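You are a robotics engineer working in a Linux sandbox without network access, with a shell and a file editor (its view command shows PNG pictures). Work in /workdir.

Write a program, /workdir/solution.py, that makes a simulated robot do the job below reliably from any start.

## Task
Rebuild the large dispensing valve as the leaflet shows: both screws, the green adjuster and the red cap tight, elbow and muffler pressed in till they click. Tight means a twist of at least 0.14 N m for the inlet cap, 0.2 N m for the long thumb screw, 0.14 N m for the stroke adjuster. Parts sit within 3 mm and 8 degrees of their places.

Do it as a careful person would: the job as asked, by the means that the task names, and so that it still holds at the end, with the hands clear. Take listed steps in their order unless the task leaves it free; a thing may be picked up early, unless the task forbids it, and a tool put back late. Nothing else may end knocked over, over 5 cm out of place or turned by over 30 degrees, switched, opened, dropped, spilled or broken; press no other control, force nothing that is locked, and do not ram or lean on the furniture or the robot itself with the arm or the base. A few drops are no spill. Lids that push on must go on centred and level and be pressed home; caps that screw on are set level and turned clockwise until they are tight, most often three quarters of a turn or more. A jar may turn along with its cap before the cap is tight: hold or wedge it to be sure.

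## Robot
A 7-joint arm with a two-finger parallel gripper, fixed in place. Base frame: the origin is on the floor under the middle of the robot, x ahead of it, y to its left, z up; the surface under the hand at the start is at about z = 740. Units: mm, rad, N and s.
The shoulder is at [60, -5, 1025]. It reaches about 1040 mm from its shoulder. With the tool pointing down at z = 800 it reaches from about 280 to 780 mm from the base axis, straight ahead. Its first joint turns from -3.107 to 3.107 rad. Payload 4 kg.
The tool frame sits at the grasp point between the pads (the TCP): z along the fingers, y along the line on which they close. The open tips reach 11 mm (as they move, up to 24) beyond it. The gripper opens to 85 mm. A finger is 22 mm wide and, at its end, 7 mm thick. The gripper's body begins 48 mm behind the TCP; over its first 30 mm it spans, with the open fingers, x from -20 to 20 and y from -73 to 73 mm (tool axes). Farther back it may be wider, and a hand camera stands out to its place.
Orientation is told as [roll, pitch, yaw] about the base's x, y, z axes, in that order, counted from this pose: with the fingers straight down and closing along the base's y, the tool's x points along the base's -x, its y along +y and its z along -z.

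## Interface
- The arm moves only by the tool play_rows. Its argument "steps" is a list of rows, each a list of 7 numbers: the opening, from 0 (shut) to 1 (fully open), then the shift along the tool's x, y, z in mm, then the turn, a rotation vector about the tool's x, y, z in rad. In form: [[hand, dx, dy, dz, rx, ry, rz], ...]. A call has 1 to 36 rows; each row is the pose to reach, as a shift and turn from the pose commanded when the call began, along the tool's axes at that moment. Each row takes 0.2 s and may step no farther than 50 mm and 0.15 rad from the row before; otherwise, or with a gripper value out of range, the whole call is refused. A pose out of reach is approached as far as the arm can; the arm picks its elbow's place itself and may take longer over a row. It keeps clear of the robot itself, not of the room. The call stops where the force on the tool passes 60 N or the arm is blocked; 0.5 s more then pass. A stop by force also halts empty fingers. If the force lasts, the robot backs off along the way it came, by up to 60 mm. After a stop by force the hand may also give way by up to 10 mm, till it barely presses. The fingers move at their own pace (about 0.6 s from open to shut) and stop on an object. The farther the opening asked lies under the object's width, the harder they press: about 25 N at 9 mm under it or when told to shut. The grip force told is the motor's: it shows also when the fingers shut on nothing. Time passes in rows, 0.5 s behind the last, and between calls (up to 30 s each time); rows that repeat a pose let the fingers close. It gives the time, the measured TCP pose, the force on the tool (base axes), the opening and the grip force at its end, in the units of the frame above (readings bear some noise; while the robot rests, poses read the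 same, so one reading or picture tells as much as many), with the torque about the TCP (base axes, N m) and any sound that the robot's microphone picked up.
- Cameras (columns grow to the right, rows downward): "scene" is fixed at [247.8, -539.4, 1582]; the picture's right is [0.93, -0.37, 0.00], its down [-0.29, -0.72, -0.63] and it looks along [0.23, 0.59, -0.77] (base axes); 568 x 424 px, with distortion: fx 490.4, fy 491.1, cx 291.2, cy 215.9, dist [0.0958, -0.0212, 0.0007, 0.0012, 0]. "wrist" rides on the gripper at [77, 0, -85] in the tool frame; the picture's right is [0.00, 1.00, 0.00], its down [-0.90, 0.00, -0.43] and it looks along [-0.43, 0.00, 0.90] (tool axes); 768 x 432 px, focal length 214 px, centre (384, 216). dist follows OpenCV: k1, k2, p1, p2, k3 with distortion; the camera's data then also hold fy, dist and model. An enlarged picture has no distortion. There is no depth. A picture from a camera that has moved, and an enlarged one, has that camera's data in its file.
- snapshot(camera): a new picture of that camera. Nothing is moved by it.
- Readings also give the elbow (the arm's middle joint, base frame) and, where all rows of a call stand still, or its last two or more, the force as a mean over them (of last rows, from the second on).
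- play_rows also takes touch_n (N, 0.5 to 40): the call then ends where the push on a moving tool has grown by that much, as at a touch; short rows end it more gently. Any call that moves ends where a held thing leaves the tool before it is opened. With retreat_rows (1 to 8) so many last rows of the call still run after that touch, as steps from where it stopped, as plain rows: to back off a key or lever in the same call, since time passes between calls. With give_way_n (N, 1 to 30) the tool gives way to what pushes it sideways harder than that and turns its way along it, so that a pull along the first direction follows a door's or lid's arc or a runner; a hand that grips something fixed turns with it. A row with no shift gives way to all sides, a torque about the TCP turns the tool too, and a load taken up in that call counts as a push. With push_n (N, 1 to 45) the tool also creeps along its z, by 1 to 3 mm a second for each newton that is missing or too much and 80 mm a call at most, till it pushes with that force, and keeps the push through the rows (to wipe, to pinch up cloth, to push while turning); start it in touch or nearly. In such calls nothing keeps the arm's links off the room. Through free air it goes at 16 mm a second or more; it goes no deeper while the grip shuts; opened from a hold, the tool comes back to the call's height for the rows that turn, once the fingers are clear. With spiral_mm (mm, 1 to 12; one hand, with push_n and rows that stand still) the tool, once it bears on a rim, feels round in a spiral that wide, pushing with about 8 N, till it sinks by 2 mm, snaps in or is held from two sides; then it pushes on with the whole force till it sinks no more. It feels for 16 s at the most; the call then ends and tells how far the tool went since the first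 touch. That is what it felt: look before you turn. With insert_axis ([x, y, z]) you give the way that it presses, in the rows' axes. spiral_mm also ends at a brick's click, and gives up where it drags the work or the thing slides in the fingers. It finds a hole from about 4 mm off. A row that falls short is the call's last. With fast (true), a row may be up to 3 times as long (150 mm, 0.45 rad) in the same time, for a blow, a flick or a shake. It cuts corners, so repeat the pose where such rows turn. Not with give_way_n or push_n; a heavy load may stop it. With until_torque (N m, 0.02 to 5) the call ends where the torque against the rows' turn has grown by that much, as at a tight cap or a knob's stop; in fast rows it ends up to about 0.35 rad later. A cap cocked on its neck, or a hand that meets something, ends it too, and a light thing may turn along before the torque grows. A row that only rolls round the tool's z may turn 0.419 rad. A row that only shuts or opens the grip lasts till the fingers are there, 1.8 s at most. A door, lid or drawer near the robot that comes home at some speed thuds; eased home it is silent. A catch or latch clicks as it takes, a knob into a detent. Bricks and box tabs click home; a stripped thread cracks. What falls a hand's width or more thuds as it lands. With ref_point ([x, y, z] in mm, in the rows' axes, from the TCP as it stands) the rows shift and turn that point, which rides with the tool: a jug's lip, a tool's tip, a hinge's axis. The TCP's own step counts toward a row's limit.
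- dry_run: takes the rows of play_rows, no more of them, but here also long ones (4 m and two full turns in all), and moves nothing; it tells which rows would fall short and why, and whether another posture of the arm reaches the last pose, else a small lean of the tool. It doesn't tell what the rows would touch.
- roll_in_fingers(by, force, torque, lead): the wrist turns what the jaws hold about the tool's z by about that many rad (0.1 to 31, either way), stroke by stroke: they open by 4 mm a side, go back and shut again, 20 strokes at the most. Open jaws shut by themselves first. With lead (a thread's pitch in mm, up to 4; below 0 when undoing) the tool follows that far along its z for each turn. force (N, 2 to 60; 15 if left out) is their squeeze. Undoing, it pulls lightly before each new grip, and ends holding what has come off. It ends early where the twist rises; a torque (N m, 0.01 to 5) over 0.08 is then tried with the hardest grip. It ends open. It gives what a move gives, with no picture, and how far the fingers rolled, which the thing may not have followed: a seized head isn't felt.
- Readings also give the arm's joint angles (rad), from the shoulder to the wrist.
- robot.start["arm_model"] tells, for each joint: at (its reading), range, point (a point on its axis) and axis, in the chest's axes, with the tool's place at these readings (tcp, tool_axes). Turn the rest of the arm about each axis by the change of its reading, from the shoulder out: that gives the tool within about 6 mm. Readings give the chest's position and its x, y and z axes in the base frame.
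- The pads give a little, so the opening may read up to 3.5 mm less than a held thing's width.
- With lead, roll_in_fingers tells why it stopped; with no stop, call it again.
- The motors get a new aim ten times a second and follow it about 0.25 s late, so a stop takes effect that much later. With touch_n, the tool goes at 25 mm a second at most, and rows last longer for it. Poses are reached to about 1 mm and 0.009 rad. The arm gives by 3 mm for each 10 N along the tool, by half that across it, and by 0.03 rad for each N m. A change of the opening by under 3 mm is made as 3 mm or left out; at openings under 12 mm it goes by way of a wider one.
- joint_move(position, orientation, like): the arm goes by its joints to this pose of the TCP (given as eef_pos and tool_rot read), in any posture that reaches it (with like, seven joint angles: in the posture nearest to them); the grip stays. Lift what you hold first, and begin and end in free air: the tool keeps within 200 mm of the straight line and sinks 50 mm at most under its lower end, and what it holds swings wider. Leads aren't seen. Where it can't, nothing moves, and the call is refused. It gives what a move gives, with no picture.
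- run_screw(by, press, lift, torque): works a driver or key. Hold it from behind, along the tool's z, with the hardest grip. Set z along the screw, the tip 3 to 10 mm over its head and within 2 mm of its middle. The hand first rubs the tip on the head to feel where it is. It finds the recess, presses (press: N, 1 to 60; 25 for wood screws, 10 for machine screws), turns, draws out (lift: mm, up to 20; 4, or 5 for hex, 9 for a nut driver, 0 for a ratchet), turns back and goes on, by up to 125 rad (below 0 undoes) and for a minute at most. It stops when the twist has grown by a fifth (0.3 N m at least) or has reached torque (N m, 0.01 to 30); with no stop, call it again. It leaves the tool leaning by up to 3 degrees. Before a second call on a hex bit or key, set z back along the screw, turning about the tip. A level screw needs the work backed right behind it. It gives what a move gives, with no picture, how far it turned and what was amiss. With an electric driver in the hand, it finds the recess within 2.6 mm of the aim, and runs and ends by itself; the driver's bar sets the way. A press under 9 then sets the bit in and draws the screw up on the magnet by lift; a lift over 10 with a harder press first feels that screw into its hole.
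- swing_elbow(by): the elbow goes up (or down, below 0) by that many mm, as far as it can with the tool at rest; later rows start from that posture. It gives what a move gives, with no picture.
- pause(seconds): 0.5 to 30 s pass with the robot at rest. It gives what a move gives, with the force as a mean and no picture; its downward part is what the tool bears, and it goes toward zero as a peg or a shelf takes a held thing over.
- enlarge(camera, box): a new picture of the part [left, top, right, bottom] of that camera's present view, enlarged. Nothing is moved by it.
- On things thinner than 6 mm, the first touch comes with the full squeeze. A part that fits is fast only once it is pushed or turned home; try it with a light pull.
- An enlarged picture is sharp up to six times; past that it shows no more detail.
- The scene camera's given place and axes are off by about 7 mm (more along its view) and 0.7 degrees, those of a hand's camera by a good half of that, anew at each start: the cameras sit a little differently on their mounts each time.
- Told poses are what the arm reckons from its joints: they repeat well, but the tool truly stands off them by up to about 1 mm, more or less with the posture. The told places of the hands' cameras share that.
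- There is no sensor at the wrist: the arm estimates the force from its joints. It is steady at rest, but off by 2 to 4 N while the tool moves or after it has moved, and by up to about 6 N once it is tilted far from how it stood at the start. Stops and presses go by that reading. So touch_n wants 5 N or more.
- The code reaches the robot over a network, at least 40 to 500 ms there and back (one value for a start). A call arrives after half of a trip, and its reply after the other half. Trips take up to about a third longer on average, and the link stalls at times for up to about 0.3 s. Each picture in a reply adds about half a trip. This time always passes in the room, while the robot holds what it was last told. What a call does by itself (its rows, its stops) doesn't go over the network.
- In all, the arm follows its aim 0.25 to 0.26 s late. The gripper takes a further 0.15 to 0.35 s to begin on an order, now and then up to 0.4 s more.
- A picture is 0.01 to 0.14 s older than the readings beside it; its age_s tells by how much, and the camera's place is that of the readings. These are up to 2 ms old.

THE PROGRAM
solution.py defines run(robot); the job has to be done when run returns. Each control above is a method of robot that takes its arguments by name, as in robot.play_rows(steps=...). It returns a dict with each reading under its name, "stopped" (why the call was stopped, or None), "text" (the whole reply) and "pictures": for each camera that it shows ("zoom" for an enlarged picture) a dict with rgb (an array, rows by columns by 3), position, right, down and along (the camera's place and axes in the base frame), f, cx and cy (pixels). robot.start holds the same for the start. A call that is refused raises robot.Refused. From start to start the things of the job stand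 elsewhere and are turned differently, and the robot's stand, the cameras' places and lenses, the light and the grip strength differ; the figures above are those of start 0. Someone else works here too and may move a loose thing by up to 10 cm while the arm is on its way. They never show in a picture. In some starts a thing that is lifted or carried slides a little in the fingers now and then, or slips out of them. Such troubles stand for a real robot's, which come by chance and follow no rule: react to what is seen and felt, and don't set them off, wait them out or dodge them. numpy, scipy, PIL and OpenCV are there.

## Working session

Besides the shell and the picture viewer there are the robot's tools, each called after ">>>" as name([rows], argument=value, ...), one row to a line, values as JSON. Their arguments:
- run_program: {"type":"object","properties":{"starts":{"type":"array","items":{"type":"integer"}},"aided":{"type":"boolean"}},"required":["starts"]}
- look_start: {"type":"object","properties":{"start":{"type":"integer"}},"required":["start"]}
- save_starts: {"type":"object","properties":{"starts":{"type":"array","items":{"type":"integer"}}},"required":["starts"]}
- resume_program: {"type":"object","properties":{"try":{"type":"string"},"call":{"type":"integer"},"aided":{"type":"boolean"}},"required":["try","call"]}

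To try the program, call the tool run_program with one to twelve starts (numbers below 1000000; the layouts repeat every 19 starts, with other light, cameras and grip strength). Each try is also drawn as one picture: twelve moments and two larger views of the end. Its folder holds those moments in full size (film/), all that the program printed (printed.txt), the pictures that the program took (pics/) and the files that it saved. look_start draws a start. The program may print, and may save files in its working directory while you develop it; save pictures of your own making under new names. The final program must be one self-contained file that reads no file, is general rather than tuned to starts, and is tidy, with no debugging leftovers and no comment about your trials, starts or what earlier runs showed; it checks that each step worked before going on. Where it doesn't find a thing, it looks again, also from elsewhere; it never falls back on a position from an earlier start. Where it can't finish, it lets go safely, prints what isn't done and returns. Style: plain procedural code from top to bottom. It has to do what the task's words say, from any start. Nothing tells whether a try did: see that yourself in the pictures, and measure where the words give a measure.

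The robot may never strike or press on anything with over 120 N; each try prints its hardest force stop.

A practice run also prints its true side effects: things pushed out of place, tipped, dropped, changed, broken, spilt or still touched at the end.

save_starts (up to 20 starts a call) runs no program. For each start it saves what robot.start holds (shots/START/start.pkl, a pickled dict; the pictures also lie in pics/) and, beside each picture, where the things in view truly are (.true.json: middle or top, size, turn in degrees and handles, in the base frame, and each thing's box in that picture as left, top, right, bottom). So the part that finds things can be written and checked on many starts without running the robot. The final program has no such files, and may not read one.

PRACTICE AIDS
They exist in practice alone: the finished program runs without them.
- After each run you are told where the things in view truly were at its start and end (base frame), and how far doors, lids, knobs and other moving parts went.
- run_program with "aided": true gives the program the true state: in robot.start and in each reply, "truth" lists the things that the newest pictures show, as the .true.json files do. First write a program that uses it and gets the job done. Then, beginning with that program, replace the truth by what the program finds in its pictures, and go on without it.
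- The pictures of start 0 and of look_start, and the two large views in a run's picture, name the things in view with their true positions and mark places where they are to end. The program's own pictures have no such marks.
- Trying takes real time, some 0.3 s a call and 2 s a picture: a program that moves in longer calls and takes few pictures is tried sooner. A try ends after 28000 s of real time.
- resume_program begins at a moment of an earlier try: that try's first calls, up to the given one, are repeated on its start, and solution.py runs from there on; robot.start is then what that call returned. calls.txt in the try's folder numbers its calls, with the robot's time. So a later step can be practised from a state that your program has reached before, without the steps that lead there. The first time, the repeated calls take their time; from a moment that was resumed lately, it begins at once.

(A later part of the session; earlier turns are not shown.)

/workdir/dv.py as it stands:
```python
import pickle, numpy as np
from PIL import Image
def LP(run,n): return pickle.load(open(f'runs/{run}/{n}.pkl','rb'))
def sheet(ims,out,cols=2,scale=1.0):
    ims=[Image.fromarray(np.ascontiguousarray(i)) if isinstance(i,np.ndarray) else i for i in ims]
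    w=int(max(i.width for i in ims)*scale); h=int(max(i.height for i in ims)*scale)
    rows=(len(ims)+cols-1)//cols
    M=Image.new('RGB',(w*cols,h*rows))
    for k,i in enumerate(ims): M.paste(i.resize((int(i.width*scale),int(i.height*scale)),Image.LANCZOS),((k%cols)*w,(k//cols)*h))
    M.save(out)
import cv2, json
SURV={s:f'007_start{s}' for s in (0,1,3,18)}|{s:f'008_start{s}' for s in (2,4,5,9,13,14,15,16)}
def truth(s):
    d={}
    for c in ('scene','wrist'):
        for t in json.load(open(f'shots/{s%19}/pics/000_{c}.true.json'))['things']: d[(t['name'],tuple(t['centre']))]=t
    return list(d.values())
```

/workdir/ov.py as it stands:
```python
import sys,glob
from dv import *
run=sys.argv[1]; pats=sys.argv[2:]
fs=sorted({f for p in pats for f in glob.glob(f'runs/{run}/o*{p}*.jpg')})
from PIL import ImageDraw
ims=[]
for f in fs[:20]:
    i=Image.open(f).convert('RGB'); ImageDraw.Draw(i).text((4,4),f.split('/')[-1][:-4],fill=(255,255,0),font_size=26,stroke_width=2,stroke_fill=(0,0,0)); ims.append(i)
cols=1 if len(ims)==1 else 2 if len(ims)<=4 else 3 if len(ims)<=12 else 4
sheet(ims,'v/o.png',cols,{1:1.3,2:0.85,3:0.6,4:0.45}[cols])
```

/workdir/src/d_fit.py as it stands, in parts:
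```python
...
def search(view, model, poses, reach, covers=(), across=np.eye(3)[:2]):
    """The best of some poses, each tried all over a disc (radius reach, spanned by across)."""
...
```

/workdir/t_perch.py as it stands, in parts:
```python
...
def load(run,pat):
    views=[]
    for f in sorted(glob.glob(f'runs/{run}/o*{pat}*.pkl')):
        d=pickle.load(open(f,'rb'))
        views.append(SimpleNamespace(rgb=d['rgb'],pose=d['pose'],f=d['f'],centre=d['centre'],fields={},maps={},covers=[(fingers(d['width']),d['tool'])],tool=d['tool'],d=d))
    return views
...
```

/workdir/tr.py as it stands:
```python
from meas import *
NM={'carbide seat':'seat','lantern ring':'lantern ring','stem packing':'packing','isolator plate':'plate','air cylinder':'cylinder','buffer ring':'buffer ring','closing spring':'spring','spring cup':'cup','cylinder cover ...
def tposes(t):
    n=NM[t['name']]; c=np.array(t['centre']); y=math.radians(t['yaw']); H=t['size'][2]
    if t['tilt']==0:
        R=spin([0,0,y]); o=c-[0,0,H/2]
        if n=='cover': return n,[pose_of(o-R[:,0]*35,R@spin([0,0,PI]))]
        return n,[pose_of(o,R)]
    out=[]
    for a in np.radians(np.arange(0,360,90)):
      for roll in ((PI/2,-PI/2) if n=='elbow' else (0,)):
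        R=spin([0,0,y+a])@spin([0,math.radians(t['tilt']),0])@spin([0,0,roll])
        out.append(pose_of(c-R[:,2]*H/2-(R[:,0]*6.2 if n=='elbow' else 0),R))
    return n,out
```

View /workdir/v/o.png

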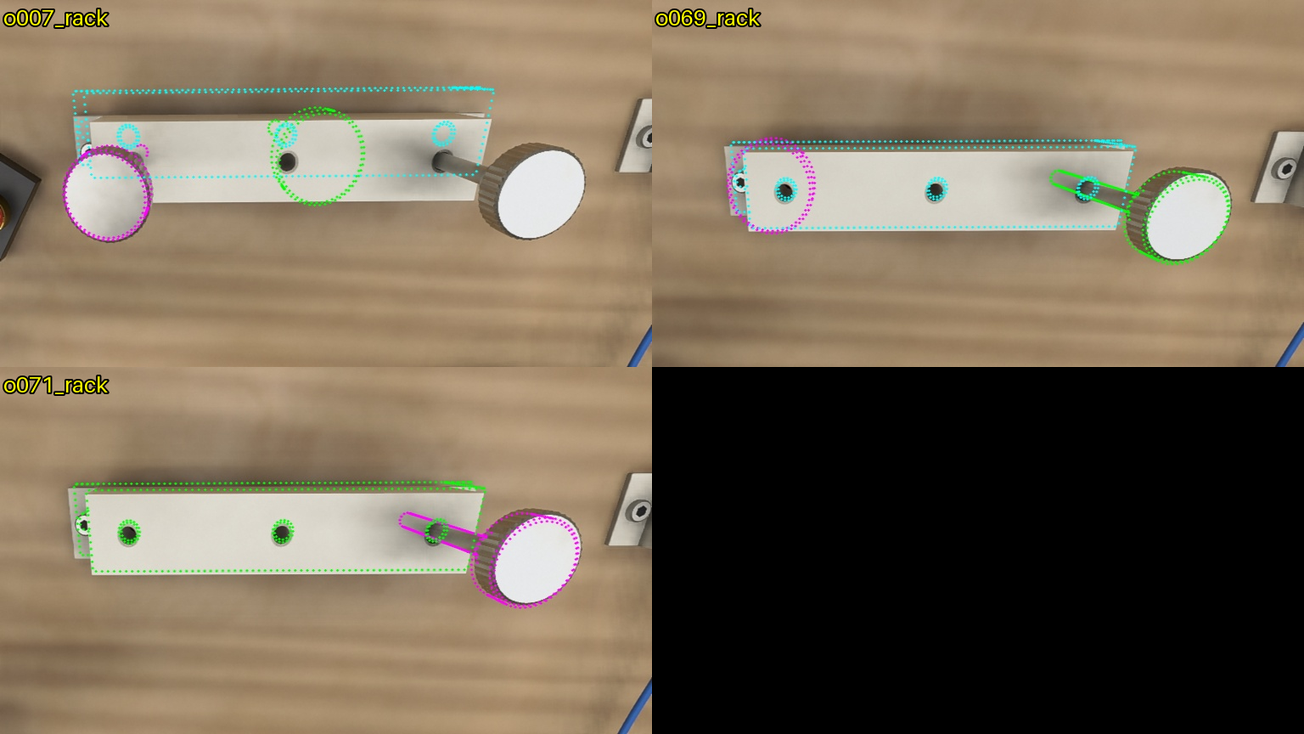

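```bash
cd /workdir && cat dl.py; cat seeds.py | head -40; ls runs/*/o*_rack.pkl | wc -l; python3 - <<'E'
import pickle
s=pickle.load(open('/workdir/seeds.pkl','rb'))
print(type(s), len(s)); 
k=list(s.keys()) if isinstance(s,dict) else range(len(s))
for L in list(k)[:19]:
    print(L,{n:[round(float(x),1) for x in p[:3,3]] for n,(kind,p) in s[L].items() if 'rack' in n or 'screw' in n})
E
```

```text
import importlib, sys, glob
from dv import *
exec(open('solution.py').read(),globals())
state.reply={'time_s':0,'gripper_width':85}; state.held=None; state.failed=[]; state.doubted=[]; state.strayed_to=None; state.done=[]; note=shot=true_note=lambda *a:None
def LV(run,pat):
    f=sorted(glob.glob(f'runs/{run}/o*{pat}*.pkl'))[0]; d=pickle.load(open(f,'rb'))
    tool=d['tool']
    return SimpleNamespace(rgb=d['rgb'],pose=d['pose'],f=d['f'],centre=d['centre'],fields={},maps={},covers=[(fingers(d['width']),tool)],tool=tool,placed=d['placed'])
def overlay(view,model,pose,im=None,col=(255,0,255),k=1):
    if im is None: im=cv2.resize(view.rgb,None,fx=k,fy=k,interpolation=cv2.INTER_CUBIC)
    _,px,_=seen_edges(view,model,pose)
    for u,v in (px+.5)*k-.5: cv2.circle(im,(int(round(u*16)),int(round(v*16))),12,col,-1,cv2.LINE_AA,4)
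    return im
def LD(run,tag,mount=None):
    d=pickle.load(open(f'runs/{run}/o_{tag}.pkl','rb'))
    tool=d['tool']
    return SimpleNamespace(rgb=d['rgb'],pose=d['pose'],f=d['f'],centre=d['centre'],fields={},maps={},covers=[(fingers(d['width']),tool)],tool=tool)
def true_things(s):
    d={}
    for n in (s%19,s%19+19):
      for c in ('scene','wrist'):
        for t in json.load(open(f'shots/{n}/pics/000_{c}.true.json'))['things']:
            if t['name'] in NM:
                k=NM[t['name']]
                if k=='screw':
                    if all(np.linalg.norm(np.array(t['centre'])-x['centre'])>10 for x in d.get(k,[])): d.setdefault(k,[]).append(t)
                else: d[k]=[t]
    return d
from tr import *
out={}
for s in (0,):
    d={}
    views=[view_of(LP(SURV[s],'s%d'%k)['pic']) for k in range(9)]
    T=truth(s)+[dict(name='exhaust muffler',centre=[672,187,749],yaw=0,tilt=90,size=[17,17,47])]
    for t in T:
        n,ps=tposes(t); M=MODELS[n]
        if n=='muffler':
            ps=[]
            for a in np.radians(np.arange(0,360,10)):
                R=spin([0,0,a])@spin([0,PI/2,0]); ps.append(pose_of(np.array(t['centre'])-R[:,2]*23.5,R))
        if len(ps)>1:
            vs=[v for v in views if in_frame(v,project(v,apply(ps[0],M.hull))).all()]
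            def sc(p):
                q,s_=search(vs[0],M,[p],6)
                if n=='muffler':
                    g=sample(vs[0].rgb,project(vs[0],apply(q,[[0,0,35],[0,0,15]]))).astype(float).sum(1); s_+=0.3*(g[0]>g[1])
                return s_
            ps=[max(ps,key=sc)]
        key=n if n!='screw' else ('screw 1' if 'screw 1' not in d else 'screw 2')
        p=ps[0]
        if n=='piston': p[2,3]=754.6
        if n=='elbow': p[2,3]=746.5
        if t['tilt']==0: p[2,3]=744 if n=='screw' else 740
        if n=='adjuster': p[2,3]=744
        d[key]=(n,p); print(key,np.round(p[:3,3],1),np.round(p[:3,2],2))
    d['valve']=('valve',pose_of([518,-20,812],spin([0,0,PI/2])))
    d['tall rack']=('tall rack',pose_of([618,-250,740],spin([0,0,PI/2])))
    d['low rack']=('low rack',pose_of([618,248,740],spin([0,0,PI/2])))
    out[s]=d
pickle.dump(out,open('seeds.pkl','wb'))
86
<class 'dict'> 1
0 {'screw 1': [618.0, -188.0, 744.0], 'screw 2': [618.0, -312.0, 744.0], 'tall rack': [618.0, -250.0, 740.0], 'low rack': [618.0, 248.0, 740.0]}
```

```bash
cd /workdir && python3 ov.py 032_start136 insert_adjuster check_adjuster 058_refit
```

```text
(no output)
```

View /workdir/v/o.png

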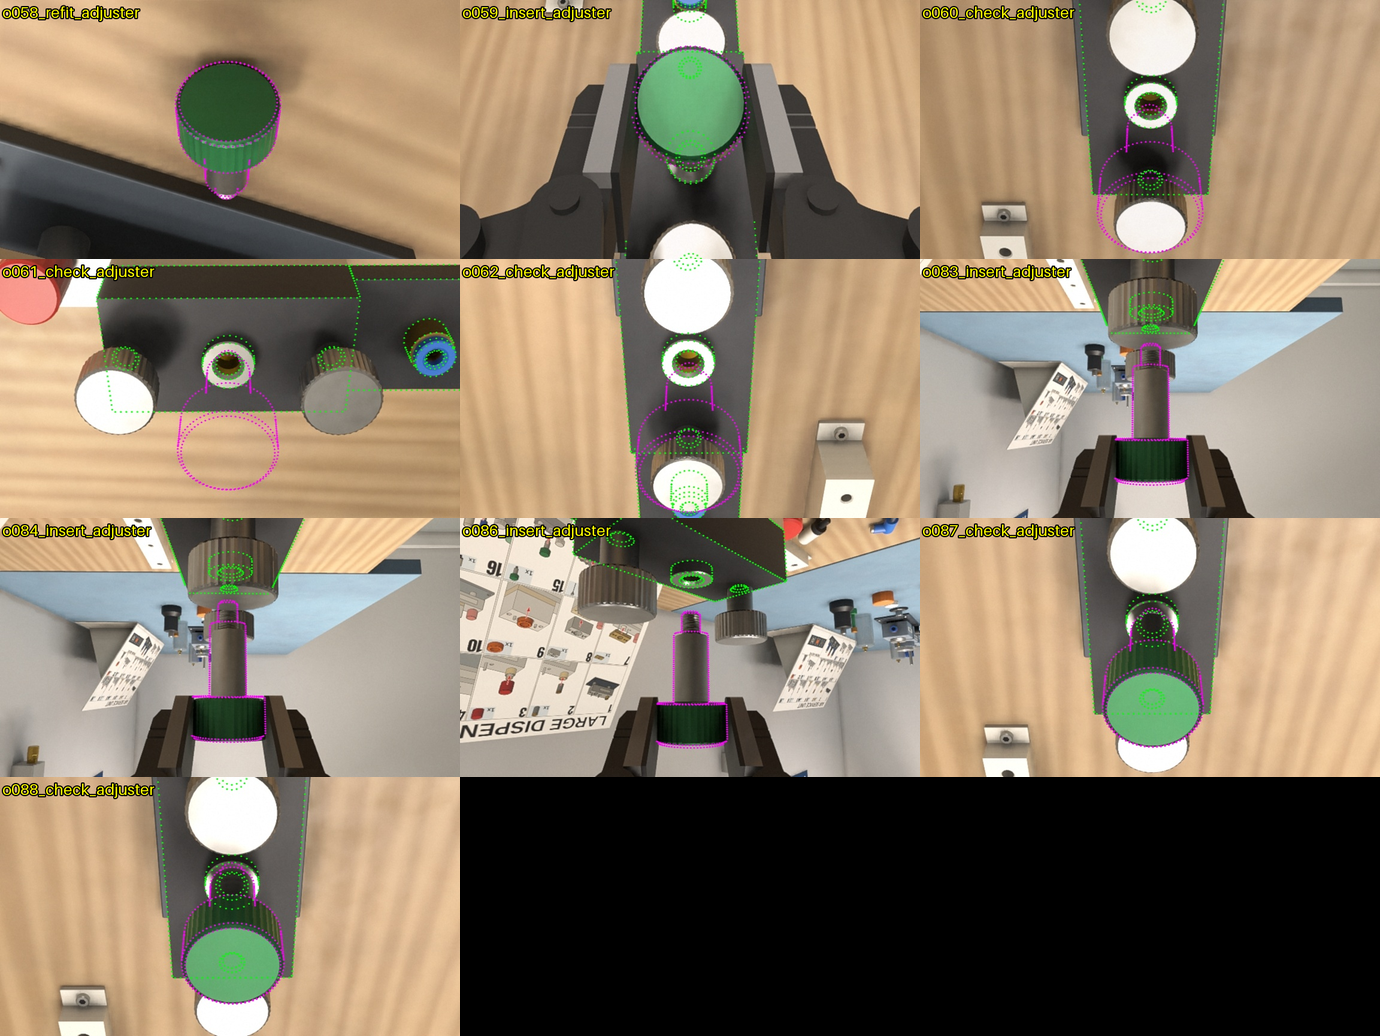

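```bash
cd /workdir && cat > t_sw.py <<'E'
import glob,re,sys
rows=[]
for f in sorted(glob.glob('runs/0[23]*/log.txt')):
    L=open(f).read().split('\n')
    for i,l in enumerate(L):
        m=re.search(r'\] grip (.+?) \[([\d.]+), ([\d.]+)\] \[(.*?)\] \[(.*?)\] ?(SLID)?',l)
        if m:
            nxt=[x for x in L[i+1:i+6] if 'lowered' in x]
            sh=float(re.search(r'short (\S+)',nxt[0])[1]) if nxt else None
            rows.append((m[1],f.split('/')[1],float(m[2]),float(m[3]),float(m[5].split(',')[3]),bool(m[6]),sh))
for kind in sys.argv[1:]:
    r=[x for x in rows if x[0]==kind]
    print(kind,len(r))
    for x in sorted(r,key=lambda x:-x[3]/max(x[2],.01))[:28]:
        print('  ',x[1],x[2],x[3],'ratio %.2f'%(x[3]/max(x[2],.01)),'swing',x[4],'SLID'*x[5],'short',x[6])
E
python3 t_sw.py adjuster elbow muffler piston
```

```text
adjuster 31
   022_start29 0.16 0.38 ratio 2.38 swing -0.0 SLID short -0.08
   032_start136 0.36 0.49 ratio 1.36 swing 0.19 SLID short 7.69
   032_start136 0.36 0.46 ratio 1.28 swing -0.14  short 5.65
   032_start136 0.48 0.6 ratio 1.25 swing -0.11  short 5.9
   026_start71 0.41 0.5 ratio 1.22 swing 0.24  short 1.04
   028_start87 0.4 0.48 ratio 1.20 swing 0.27  short 1.7
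   032_start136 0.37 0.44 ratio 1.19 swing -0.15  short 4.51
   028_start93 0.43 0.49 ratio 1.14 swing -0.08  short 0.5
   032_start147 0.44 0.5 ratio 1.14 swing 0.165  short 1.05
   032_start148 0.5 0.56 ratio 1.12 swing 0.15  short -0.18
   032_start164 0.42 0.47 ratio 1.12 swing -0.06  short 0.3
   032_start149 0.44 0.49 ratio 1.11 swing 0.16  short 0.71
   027_start78 0.41 0.45 ratio 1.10 swing 0.21  short 6.84
   027_start76 0.42 0.46 ratio 1.10 swing 0.16  short 1.38
   028_start91 0.43 0.47 ratio 1.09 swing -0.09  short 1.0
   027_start80 0.44 0.48 ratio 1.09 swing -0.05  short -0.1
   026_start60 0.46 0.5 ratio 1.09 swing -0.01  short 0.66
   028_start85 0.4 0.42 ratio 1.05 swing -0.07  short 1.33
   032_start153 0.39 0.4 ratio 1.03 swing 0.13  short 1.67
   026_start75 0.35 0.35 ratio 1.00 swing 0.0  short 0.53
   027_start81 0.44 0.44 ratio 1.00 swing -0.0  short 1.39
   027_start82 0.39 0.39 ratio 1.00 swing -0.0  short 0.8
   027_start83 0.4 0.4 ratio 1.00 swing 0.01  short 0.47
   027_start84 0.45 0.45 ratio 1.00 swing -0.003  short 0.44
   030_start126 0.48 0.48 ratio 1.00 swing -0.0  short 0.57
   032_start151 0.41 0.41 ratio 1.00 swing 0.0  short 0.52
   028_start86 0.45 0.44 ratio 0.98 swing 0.01  short 2.83
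   026_start72 0.44 0.42 ratio 0.95 swing 0.09  short 0.17
elbow 34
   026_start75 0.21 0.45 ratio 2.14 swing 0.06 SLID short 10.12
   026_start66 0.25 0.41 ratio 1.64 swing -0.01 SLID short -0.52
   026_start60 0.34 0.44 ratio 1.29 swing -0.01  short 0.09
   022_start38 0.4 0.5 ratio 1.25 swing 0.01  short -1.13
   032_start136 0.32 0.36 ratio 1.12 swing -0.2  short 1.04
   026_start73 0.36 0.39 ratio 1.08 swing 0.16  short 0.52
   032_start153 0.38 0.41 ratio 1.08 swing 0.14  short -0.23
   032_start148 0.39 0.42 ratio 1.08 swing 0.2  short 0.63
   027_start84 0.39 0.41 ratio 1.05 swing 0.2  short 0.14
   032_start147 0.47 0.49 ratio 1.04 swing 0.02  short -0.53
   028_start85 0.37 0.38 ratio 1.03 swing -0.01  short -1.32
   032_start149 0.41 0.42 ratio 1.02 swing -0.01  short 0.48
   032_start151 0.41 0.42 ratio 1.02 swing 0.14  short 0.08
   030_start126 0.42 0.43 ratio 1.02 swing 0.01  short 0.28
   027_start78 0.46 0.47 ratio 1.02 swing 0.09  short -0.58
   027_start82 0.46 0.47 ratio 1.02 swing -0.01  short -0.52
   026_start60 0.49 0.49 ratio 1.00 swing 0.001  short 0.51
   027_start76 0.42 0.42 ratio 1.00 swing -0.01  short 12.24
   027_start76 0.49 0.49 ratio 1.00 swing -0.01  short 0.25
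   027_start80 0.42 0.42 ratio 1.00 swing -0.05  short -0.27
   027_start81 0.35 0.35 ratio 1.00 swing 0.29  short 0.2
   027_start82 0.5 0.5 ratio 1.00 swing -0.0  short 0.38
   028_start87 0.44 0.44 ratio 1.00 swing -0.0  short -0.58
   028_start93 0.41 0.41 ratio 1.00 swing 0.1  short -0.81
   028_start93 0.45 0.45 ratio 1.00 swing -0.02  short -0.45
   028_start93 0.46 0.46 ratio 1.00 swing 0.0  short 13.61
   028_start93 0.4 0.4 ratio 1.00 swing -0.01  short -2.04
   032_start151 0.47 0.47 ratio 1.00 swing 0.002  short -0.27
muffler 20
   026_start66 0.41 0.56 ratio 1.37 swing -0.01  short 0.31
   032_start136 0.47 0.5 ratio 1.06 swing -0.01  short 1.21
   032_start153 0.52 0.55 ratio 1.06 swing 0.02  short 0.39
   027_start81 0.53 0.56 ratio 1.06 swing 0.04  short 0.44
   027_start78 0.55 0.57 ratio 1.04 swing 0.01  short 0.87
   027_start80 0.47 0.48 ratio 1.02 swing -0.01  short 1.73
   032_start147 0.48 0.49 ratio 1.02 swing -0.02  short 0.21
   032_start164 0.5 0.51 ratio 1.02 swing -0.01  short 0.84
   027_start84 0.51 0.52 ratio 1.02 swing 0.01  short 0.27
   026_start71 0.54 0.55 ratio 1.02 swing 0.012  short -0.19
   032_start151 0.56 0.57 ratio 1.02 swing -0.005  short -0.14
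   032_start148 0.57 0.58 ratio 1.02 swing 0.02  short 0.95
   026_start73 0.59 0.6 ratio 1.02 swing -0.01  short -0.69
   026_start60 0.6 0.6 ratio 1.00 swing -0.01  short -0.87
   026_start75 0.56 0.56 ratio 1.00 swing 0.004  short -0.28
   027_start82 0.56 0.56 ratio 1.00 swing -0.01  short 0.67
   027_start83 0.58 0.58 ratio 1.00 swing 0.01  short 0.3
   032_start149 0.54 0.54 ratio 1.00 swing -0.02  short 0.28
   022_start38 0.53 0.52 ratio 0.98 swing -0.01  short -0.71
   027_start76 0.5 0.49 ratio 0.98 swing -0.01  short 0.67
piston 33
   022_start24 0.23 0.38 ratio 1.65 swing 0.01 SLID short 0.63
   026_start66 0.29 0.34 ratio 1.17 swing 0.05  short -0.06
   030_start126 0.44 0.5 ratio 1.14 swing -0.05  short -0.21
   022_start38 0.45 0.48 ratio 1.07 swing -0.05  short -0.13
   028_start91 0.51 0.53 ratio 1.04 swing -0.0  short 0.1
   022_start29 0.55 0.57 ratio 1.04 swing 0.01  short -0.05
   027_start76 0.43 0.44 ratio 1.02 swing -0.0  short 0.1
   032_start147 0.49 0.5 ratio 1.02 swing -0.03  short -0.43
   026_start60 0.52 0.52 ratio 1.00 swing 0.01  short -0.19
   027_start80 0.43 0.43 ratio 1.00 swing 0.002  short -0.57
   027_start81 0.46 0.46 ratio 1.00 swing 0.0  short 0.77
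   027_start82 0.51 0.51 ratio 1.00 swing 0.0  short 0.19
   027_start83 0.45 0.45 ratio 1.00 swing -0.0  short 0.38
   027_start84 0.42 0.42 ratio 1.00 swing -0.0  short -0.85
   028_start77 0.39 0.39 ratio 1.00 swing -0.0  short -0.37
   028_start86 0.39 0.39 ratio 1.00 swing 0.0  short 0.4
   028_start87 0.47 0.47 ratio 1.00 swing 0.01  short 0.21
   028_start89 0.46 0.46 ratio 1.00 swing 0.01  short -0.26
   032_start148 0.43 0.43 ratio 1.00 swing -0.0  short 0.09
   032_start149 0.48 0.48 ratio 1.00 swing -0.05  short -0.59
   032_start151 0.55 0.55 ratio 1.00 swing 0.01  short 0.1
   032_start153 0.42 0.42 ratio 1.00 swing 0.0  short 0.41
   026_start72 0.5 0.49 ratio 0.98 swing 0.01  short 0.06
   032_start136 0.48 0.47 ratio 0.98 swing 0.01  short -0.02
   027_start78 0.46 0.45 ratio 0.98 swing -0.003  short -0.08
   026_start58 0.45 0.44 ratio 0.98 swing -0.0  short -0.35
   026_start73 0.44 0.43 ratio 0.98 swing 0.0  short 0.15
   028_start93 0.42 0.41 ratio 0.98 swing 0.001  short -0.13
```

```bash
cd /workdir && python3 ov.py 032_start136 _elbow _muffler
```

```text
(no output)
```

View /workdir/v/o.png

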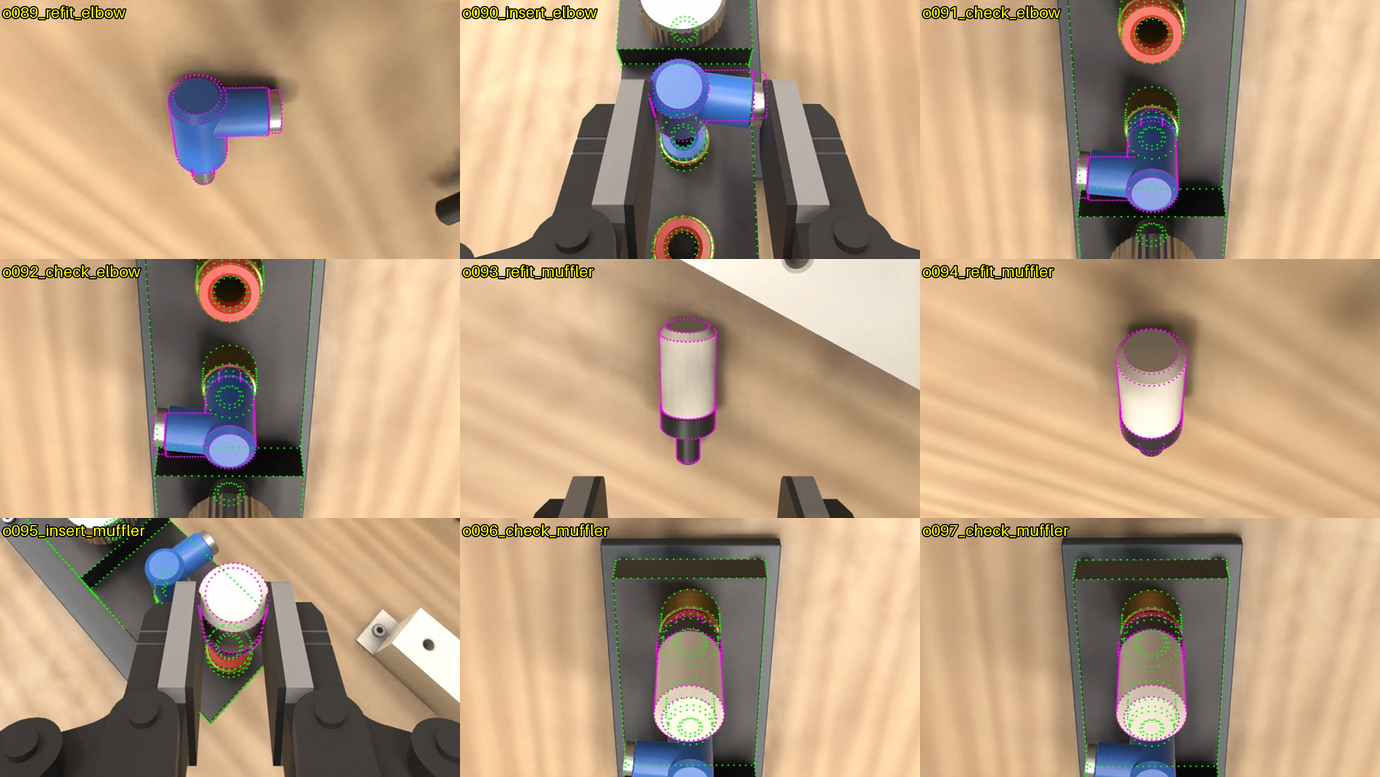

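```bash
cd /workdir && grep -H -A1 "grip adjuster" runs/0*/log.txt | grep -B1 "truth" | cut -c1-220 | head -40; echo; grep -H "plan adjuster\|grip adjuster\|lowered adjuster" runs/02[6-8]*/log.txt runs/032*/log.txt | cut -c6-200 | sed 's#/log.txt##'
```

```text
runs/022_start29/log.txt:[ 686] grip adjuster [0.16, 0.38] [-0.38, -0.55, -0.04, 0.01] [-1.44, -0.81, -0.67, -0.0] SLID
runs/022_start29/log.txt-[ 686]    truth adjuster [0.14, 0.24, 0.82] tilt 0 yaw -78.00
--
runs/022_start38/log.txt:[ 578] grip adjuster [0.33, 0.29] [-0.43, 0.17, -0.04, 0.01] [-0.82, 0.26, -0.66, 0.04] 
runs/022_start38/log.txt-[ 578]    truth adjuster [-0.05, 0.97, -0.39] tilt 0 yaw -89.00
--
runs/026_start60/log.txt:[1064] grip adjuster [0.46, 0.5] [-0.43, -0.04, 0.05, -0.0] [-0.94, -0.09, 0.49, -0.01] 
runs/026_start60/log.txt-[1064]    truth adjuster [-0.51, -0.41, -1.01] tilt 0 yaw 173.00
--
runs/026_start66/log.txt:[ 740] grip adjuster [0.39, 0.17] [0.035, 0.033, -0.009, 0.0] [3.8, 0.32, -4.52, 0.15] 
runs/026_start66/log.txt-[ 740]    truth adjuster [-0.12, -0.43, -1.42] tilt 1 yaw 47.00
--
runs/026_start71/log.txt:[ 669] grip adjuster [0.41, 0.5] [-0.63, 0.02, 0.62, 0.0] [0.78, -0.03, -0.32, 0.24] 
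runs/026_start71/log.txt-[ 669]    truth adjuster [-0.99, -1.42, -1.59] tilt 0 yaw 12.00
--
runs/026_start72/log.txt:[ 682] grip adjuster [0.44, 0.42] [-0.33, 0.02, 0.41, -0.0] [-5.22, 0.41, 6.18, 0.09] 
runs/026_start72/log.txt-[ 682]    truth adjuster [-0.15, 0.17, -0.64] tilt 1 yaw 91.00
--
runs/026_start73/log.txt:[ 587] grip adjuster [0.51, 0.48] [-0.28, 0.01, 0.3, 0.0] [-0.099, 0.0, 0.13, 0.002] 
runs/026_start73/log.txt-[ 587]    truth adjuster [-0.02, -0.7, -0.12] tilt 0 yaw 78.00
--
runs/026_start75/log.txt:[ 698] grip adjuster [0.35, 0.35] [0.21, -0.07, 0.4, 0.0] [0.2, -0.07, 0.46, 0.0] 
runs/026_start75/log.txt-[ 698]    truth adjuster [0.01, 0.71, -0.33] tilt 0 yaw -147.00
--
runs/027_start76/log.txt:[1146] grip adjuster [0.42, 0.46] [0.51, 0.39, -0.02, -0.0] [0.48, -0.36, 0.02, 0.16] 
runs/027_start76/log.txt-[1146]    truth adjuster [-0.87, 0.25, -1.62] tilt 0 yaw 90.00
--
runs/027_start78/log.txt:[1252] grip adjuster [0.41, 0.45] [0.1, 0.53, -0.17, -0.0] [-0.0, 0.26, -0.09, 0.21] 
runs/027_start78/log.txt-[1252]    truth adjuster [-0.33, -2.05, -0.82] tilt 4 yaw 93.00
--
runs/027_start80/log.txt:[1312] grip adjuster [0.44, 0.48] [0.19, 0.01, -0.23, 0.0] [0.13, -0.02, 0.34, -0.05] 
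runs/027_start80/log.txt-[1312]    truth adjuster [-0.11, 0.82, 0.39] tilt 0 yaw -89.00
--
runs/027_start81/log.txt:[1323] grip adjuster [0.44, 0.44] [-0.29, 0.08, -0.03, 0.0] [-0.28, 0.08, -0.03, -0.0] 
runs/027_start81/log.txt-[1323]    truth adjuster [-0.14, -1.07, -1.62] tilt 0 yaw 34.00
--
runs/027_start82/log.txt:[1368] grip adjuster [0.39, 0.39] [0.15, 0.2, 0.47, -0.0] [0.15, 0.21, 0.48, -0.0] 
runs/027_start82/log.txt-[1368]    truth adjuster [0.08, 0.47, -0.32] tilt 1 yaw -85.00
--
runs/027_start83/log.txt:[1281] grip adjuster [0.4, 0.4] [0.36, 0.0, 0.0, 0.0] [0.37, 0.0, -0.0, 0.01] 

026_start60:[1039] plan adjuster pick 28.20 -2.72 -0.35 52.20 put cover [468.24, -5.26, 946.31] 1.57 0.98
026_start60:[1064] grip adjuster [0.46, 0.5] [-0.43, -0.04, 0.05, -0.0] [-0.94, -0.09, 0.49, -0.01] 
026_start60:[1070] lowered adjuster short 0.66 off [0.124, -0.076] [-1.6, -0.4, 1.5] None
026_start66:[ 715] plan adjuster pick 28.20 -1.64 -0.65 52.20 put cover [618.47, -58.39, 950.27] 1.57 0.68
026_start66:[ 740] grip adjuster [0.39, 0.17] [0.035, 0.033, -0.009, 0.0] [3.8, 0.32, -4.52, 0.15] 
026_start66:[ 746] lowered adjuster short 1.41 off [-0.37, 0.21] [-0.1, -1.4, 8.2] None
026_start71:[ 630] plan adjuster pick 28.20 -4.07 0.00 44.20 put None [500.26, 227.9, 773.45] -2.66 -0.00
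026_start71:[ 652] plan adjuster pick 28.20 -2.66 -0.50 52.20 put cover [568.28, -6.48, 948.42] 1.57 0.83
026_start71:[ 669] grip adjuster [0.41, 0.5] [-0.63, 0.02, 0.62, 0.0] [0.78, -0.03, -0.32, 0.24] 
026_start71:[ 675] lowered adjuster short 1.04 off [-0.04, 0.52] [0.3, 0.9, 0.5] None
026_start72:[ 660] plan adjuster pick 28.20 -2.30 -0.65 52.20 put cover [617.69, 90.5, 950.29] 1.57 0.68
026_start72:[ 682] grip adjuster [0.44, 0.42] [-0.33, 0.02, 0.41, -0.0] [-5.22, 0.41, 6.18, 0.09] 
026_start72:[ 687] lowered adjuster short 0.17 off [0.03, 0.24] [2.0, 3.6, 10.2] None
026_start73:[ 547] plan adjuster pick 28.20 -3.91 0.35 52.20 put None [494.82, 225.08, 772.37] -2.66 0.35
026_start73:[ 570] plan adjuster pick 28.20 -2.66 -0.50 52.20 put cover [617.72, 43.33, 948.48] 1.57 0.83
026_start73:[ 587] grip adjuster [0.51, 0.48] [-0.28, 0.01, 0.3, 0.0] [-0.099, 0.0, 0.13, 0.002] 
026_start73:[ 592] lowered adjuster short 0.03 off [0.29, -0.01] [-0.4, 1.0, 7.0] None
026_start75:[ 649] plan adjuster pick 14.10 -2.09 0.00 38.10 put None [486.6, -219.87, 768.48] -4.40 -0.00
026_start75:[ 683] plan adjuster pick 28.20 -4.40 0.50 52.20 put cover [617.81, -83.18, 948.46] -4.71 -0.83
026_start75:[ 698] grip adjuster [0.35, 0.35] [0.21, -0.07, 0.4, 0.0] [0.2, -0.07, 0.46, 0.0] 
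026_start75:[ 704] lowered adjuster short 0.53 off [0.16, -0.2] [1.7, -2.1, 8.0] None
027_start76:[1117] plan adjuster pick 28.20 -0.72 -0.65 52.20 put cover [518.36, -9.12, 950.22] 1.57 0.68
027_start76:[1146] grip adjuster [0.42, 0.46] [0.51, 0.39, -0.02, -0.0] [0.48, -0.36, 0.02, 0.16] 
027_start76:[1151] lowered adjuster short 1.38 off [0.23, 0.37] [-2.5, -1.2, -1.1] None
027_start78:[1232] plan adjuster pick 28.20 -2.83 -0.35 52.20 put cover [518.09, -4.98, 946.32] 1.57 0.98
027_start78:[1252] grip adjuster [0.41, 0.45] [0.1, 0.53, -0.17, -0.0] [-0.0, 0.26, -0.09, 0.21] 
027_start78:[1258] lowered adjuster short 6.84 off [0.52, 0.61] [0.4, 1.3, -1.6] None
027_start80:[1283] plan adjuster pick 28.20 -0.85 0.35 52.20 put cover [618.09, 115.01, 946.23] 1.57 -0.98
027_start80:[1312] grip adjuster [0.44, 0.48] [0.19, 0.01, -0.23, 0.0] [0.13, -0.02, 0.34, -0.05] 
027_start80:[1318] lowered adjuster short -0.10 off [0.53, 0.22] [0.9, 0.0, 6.1] None
027_start81:[1286] plan adjuster pick 28.20 -3.29 0.00 52.20 put None [500.26, 227.9, 773.45] -2.66 0.00
027_start81:[1307] plan adjuster pick 28.20 -2.66 -0.35 52.20 put cover [518.32, -5.01, 946.32] 1.57 0.98
027_start81:[1323] grip adjuster [0.44, 0.44] [-0.29, 0.08, -0.03, 0.0] [-0.28, 0.08, -0.03, -0.0] 
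027_start81:[1329] lowered adjuster short 1.39 off [-0.64, 0.07] [2.4, 4.6, 0.5] None
027_start82:[1343] plan adjuster pick 28.20 -2.06 0.80 52.20 put cover [468.46, 70.64, 951.79] 1.57 -0.53
027_start82:[1368] grip adjuster [0.39, 0.39] [0.15, 0.2, 0.47, -0.0] [0.15, 0.21, 0.48, -0.0] 
027_start82:[1374] lowered adjuster short 0.80 off [-0.088, 0.022] [-0.7, 0.4, 1.0] None
027_start83:[1235] plan adjuster pick 14.10 -1.15 -0.20 38.10 put None [425.71, 318.72, 768.18] -1.65 -0.20
027_start83:[1263] plan adjuster pick 28.20 -1.65 0.50 52.20 put cover [517.79, -33.69, 948.47] 1.57 -0.83
027_start83:[1281] grip adjuster [0.4, 0.4] [0.36, 0.0, 0.0, 0.0] [0.37, 0.0, -0.0, 0.01] 
027_start83:[1286] lowered adjuster short 0.47 off [0.67, -0.43] [1.5, -1.3, 10.5] None
027_start84:[1061] plan adjuster pick 28.20 -1.68 0.50 52.20 put cover [517.98, -33.28, 948.4] 1.57 -0.83
027_start84:[1086] grip adjuster [0.45, 0.45] [0.083, -0.015, -0.159, -0.0] [0.085, -0.013, -0.139, -0.003] 
027_start84:[1091] lowered adjuster short 0.44 off [0.31, 0.31] [-0.6, -0.1, 8.3] None
028_start85:[1133] plan adjuster pick 28.20 -1.64 -0.65 52.20 put cover [617.91, -57.75, 950.09] 1.57 0.68
028_start85:[1159] grip adjuster [0.4, 0.42] [-0.06, -0.35, 0.02, 0.0] [-0.65, 0.45, -0.02, -0.07] 
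028_start85:[1165] lowered adjuster short 1.33 off [0.26, -0.49] [-4.1, -1.9, 12.9] None
028_start86:[1245] plan adjuster pick 14.10 -2.49 0.00 38.10 put None [465.7, 262.22, 768.48] -2.57 0.00
028_start86:[1272] plan adjuster pick 28.20 -2.57 -0.35 52.20 put cover [518.38, 44.22, 946.19] -4.71 0.98
028_start86:[1296] plan adjuster pick 28.20 -3.12 -0.65 52.20 put cover [518.38, 40.59, 950.12] 1.57 0.68
028_start86:[1316] grip adjuster [0.45, 0.44] [0.02, -0.77, 0.04, 0.0] [0.03, -0.8, 0.04, 0.01] 
028_start86:[1322] lowered adjuster short 2.83 off [-0.163, 0.018] [0.1, 0.1, -0.6] None
028_start87:[1173] plan adjuster pick 14.10 -2.78 0.00 38.10 put None [361.74, 366.05, 768.48] -2.26 -0.00
028_start87:[1194] plan adjuster pick 28.20 -2.26 -0.50 52.20 put cover [517.85, 43.52, 948.37] 1.57 0.83
028_start87:[1211] grip adjuster [0.4, 0.48] [0.38, 0.51, -0.1, -0.0] [-0.08, -0.25, 0.04, 0.27] 
028_start87:[1216] lowered adjuster short 1.70 off [0.6, 0.02] [-3.6, 1.6, -0.4] None
028_start91:[1475] plan adjuster pick 28.20 -2.30 -0.65 52.20 put cover [617.72, 91.55, 950.29] 1.57 0.68
028_start91:[1497] grip adjuster [0.43, 0.47] [-0.37, 0.75, -0.03, 0.0] [-0.29, 1.06, -0.05, -0.09] 
028_start91:[1503] lowered adjuster short 1.00 off [-0.69, 0.52] [-0.8, 0.2, 7.8] None
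028_start93:[1125] plan adjuster pick 28.20 -2.42 -0.50 52.20 put cover [518.16, 143.64, 948.53] 1.57 0.83
028_start93:[1147] grip adjuster [0.43, 0.49] [0.26, 0.51, -0.09, -0.0] [0.04, 0.96, -0.15, -0.08] 
028_start93:[1152] lowered adjuster short 0.50 off [-0.022, -0.152] [-0.9, 0.2, 10.5] None
032_start136:[1198] plan adjuster pick 28.20 -2.71 -0.35 52.20 put cover [468.59, -5.65, 946.32] -4.71 0.98
032_start136:[1220] grip adjuster [0.36, 0.49] [-0.49, 0.52, -0.15, -0.0] [0.05, 0.3, -0.08, 0.19] SLID
032_start136:[1226] lowered adjuster short 7.69 off [-0.56, 0.08] [-2.2, -0.5, 3.1] None
032_start136:[1412] plan adjuster pick 28.20 -2.82 0.50 52.20 put cover [468.59, -33.6, 948.42] 1.57 -0.83
032_start136:[1436] plan adjuster pick 14.10 -2.86 0.20 38.10 put None [433.05, -284.69, 768.18] -3.79 0.20
032_start136:[1470] plan adjuster pick 28.20 -2.82 0.35 38.20 put None [426.38, -279.6, 773.56] -3.79 0.00
032_start136:[1499] plan adjuster pick 28.20 -3.79 0.00 52.20 put None [437.71, -272.97, 773.45] -4.58 0.00
032_start136:[1522] plan adjuster pick 28.20 -4.58 0.35 52.20 put cover [468.59, -35.27, 946.32] 1.57 -0.98
032_start136:[1537] grip adjuster [0.36, 0.46] [0.32, 0.06, -0.6, -0.0] [0.02, -0.03, 0.33, -0.14] 
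032_start136:[1543] lowered adjuster short 5.65 off [-0.33, -0.28] [-2.6, -1.7, 1.2] None
032_start136:[1584] grip adjuster [0.37, 0.44] [0.1, 0.1, -1.15, -0.0] [-0.28, -0.05, 0.61, -0.15] 
032_start136:[1590] lowered adjuster short 4.51 off [-0.41, -0.09] [-2.6, -1.5, 0.9] None
032_start136:[1641] plan adjuster pick 28.20 -4.58 0.35 52.20 put cover [458.12, -30.93, 946.32] 0.79 -0.98
032_start136:[1655] grip adjuster [0.48, 0.6] [0.13, -0.17, 0.29, 0.0] [-0.04, -0.06, 0.72, -0.11] 
032_start136:[1661] lowered adjuster short 5.90 off [0.37, -0.42] [-2.8, -0.5, 0.0] None
032_start147:[1105] plan adjuster pick 28.20 -4.07 0.00 44.20 put None [500.26, 227.9, 773.45] -2.66 0.00
032_start147:[1126] plan adjuster pick 28.20 -2.66 -0.50 52.20 put cover [567.49, -6.71, 948.45] 1.57 0.83
032_start147:[1142] grip adjuster [0.44, 0.5] [0.16, -0.21, 0.05, 0.0] [-0.065, -0.041, 0.011, 0.165] 
032_start147:[1148] lowered adjuster short 1.05 off [0.65, -0.21] [1.3, -0.3, 8.4] None
032_start148:[1318] plan adjuster pick 28.20 -2.30 -0.65 52.20 put cover [617.4, 91.47, 950.3] 1.57 0.68
032_start148:[1339] grip adjuster [0.5, 0.56] [-0.09, 0.44, -0.01, -0.0] [-0.05, -0.34, 0.01, 0.15] 
032_start148:[1344] lowered adjuster short -0.18 off [0.41, -0.28] [0.6, 2.3, 4.6] None
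032_start149:[1101] plan adjuster pick 28.20 -3.91 0.35 52.20 put None [494.82, 225.08, 772.37] -2.66 0.35
032_start149:[1126] plan adjuster pick 28.20 -2.66 -0.50 52.20 put cover [618.22, 43.76, 948.6] 1.57 0.83
032_start149:[1144] grip adjuster [0.44, 0.49] [-0.2, 0.85, -0.14, 0.0] [0.08, 0.35, -0.06, 0.16] 
032_start149:[1149] lowered adjuster short 0.71 off [-0.06, 0.69] [-2.3, 0.2, 8.9] None
032_start151:[1613] plan adjuster pick 14.10 -2.08 0.00 38.10 put None [486.6, -219.87, 768.48] -4.40 0.00
032_start151:[1650] plan adjuster pick 28.20 -4.40 0.50 52.20 put cover [617.88, -83.62, 948.49] 1.57 -0.83
032_start151:[1667] grip adjuster [0.41, 0.41] [0.23, 0.0, 0.02, 0.0] [0.23, 0.0, 0.02, 0.0] 
032_start151:[1673] lowered adjuster short 0.52 off [0.43, 0.19] [1.9, 0.5, 9.5] None
032_start153:[1301] plan adjuster pick 28.20 -1.71 -0.65 52.20 put cover [517.8, 141.31, 950.21] 1.57 0.68
032_start153:[1330] grip adjuster [0.39, 0.4] [-0.42, 0.01, 0.0, -0.0] [-0.03, -0.27, 0.01, 0.13] 
032_start153:[1337] lowered adjuster short 1.67 off [-0.189, 0.012] [0.3, -0.1, -1.1] None
032_start164:[1390] plan adjuster pick 28.20 -2.10 0.65 52.20 put cover [568.45, -81.27, 950.25] -4.71 -0.68
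032_start164:[1412] plan adjuster pick 28.20 -1.81 0.35 44.20 put cover [568.45, -84.89, 946.32] 1.57 -0.98
032_start164:[1435] grip adjuster [0.42, 0.47] [-0.118, -0.005, 0.103, 0.0] [-0.08, -0.05, 0.83, -0.06] 
032_start164:[1442] lowered adjuster short 0.30 off [-0.28, 0.22] [-0.6, 1.7, 6.4] None
```

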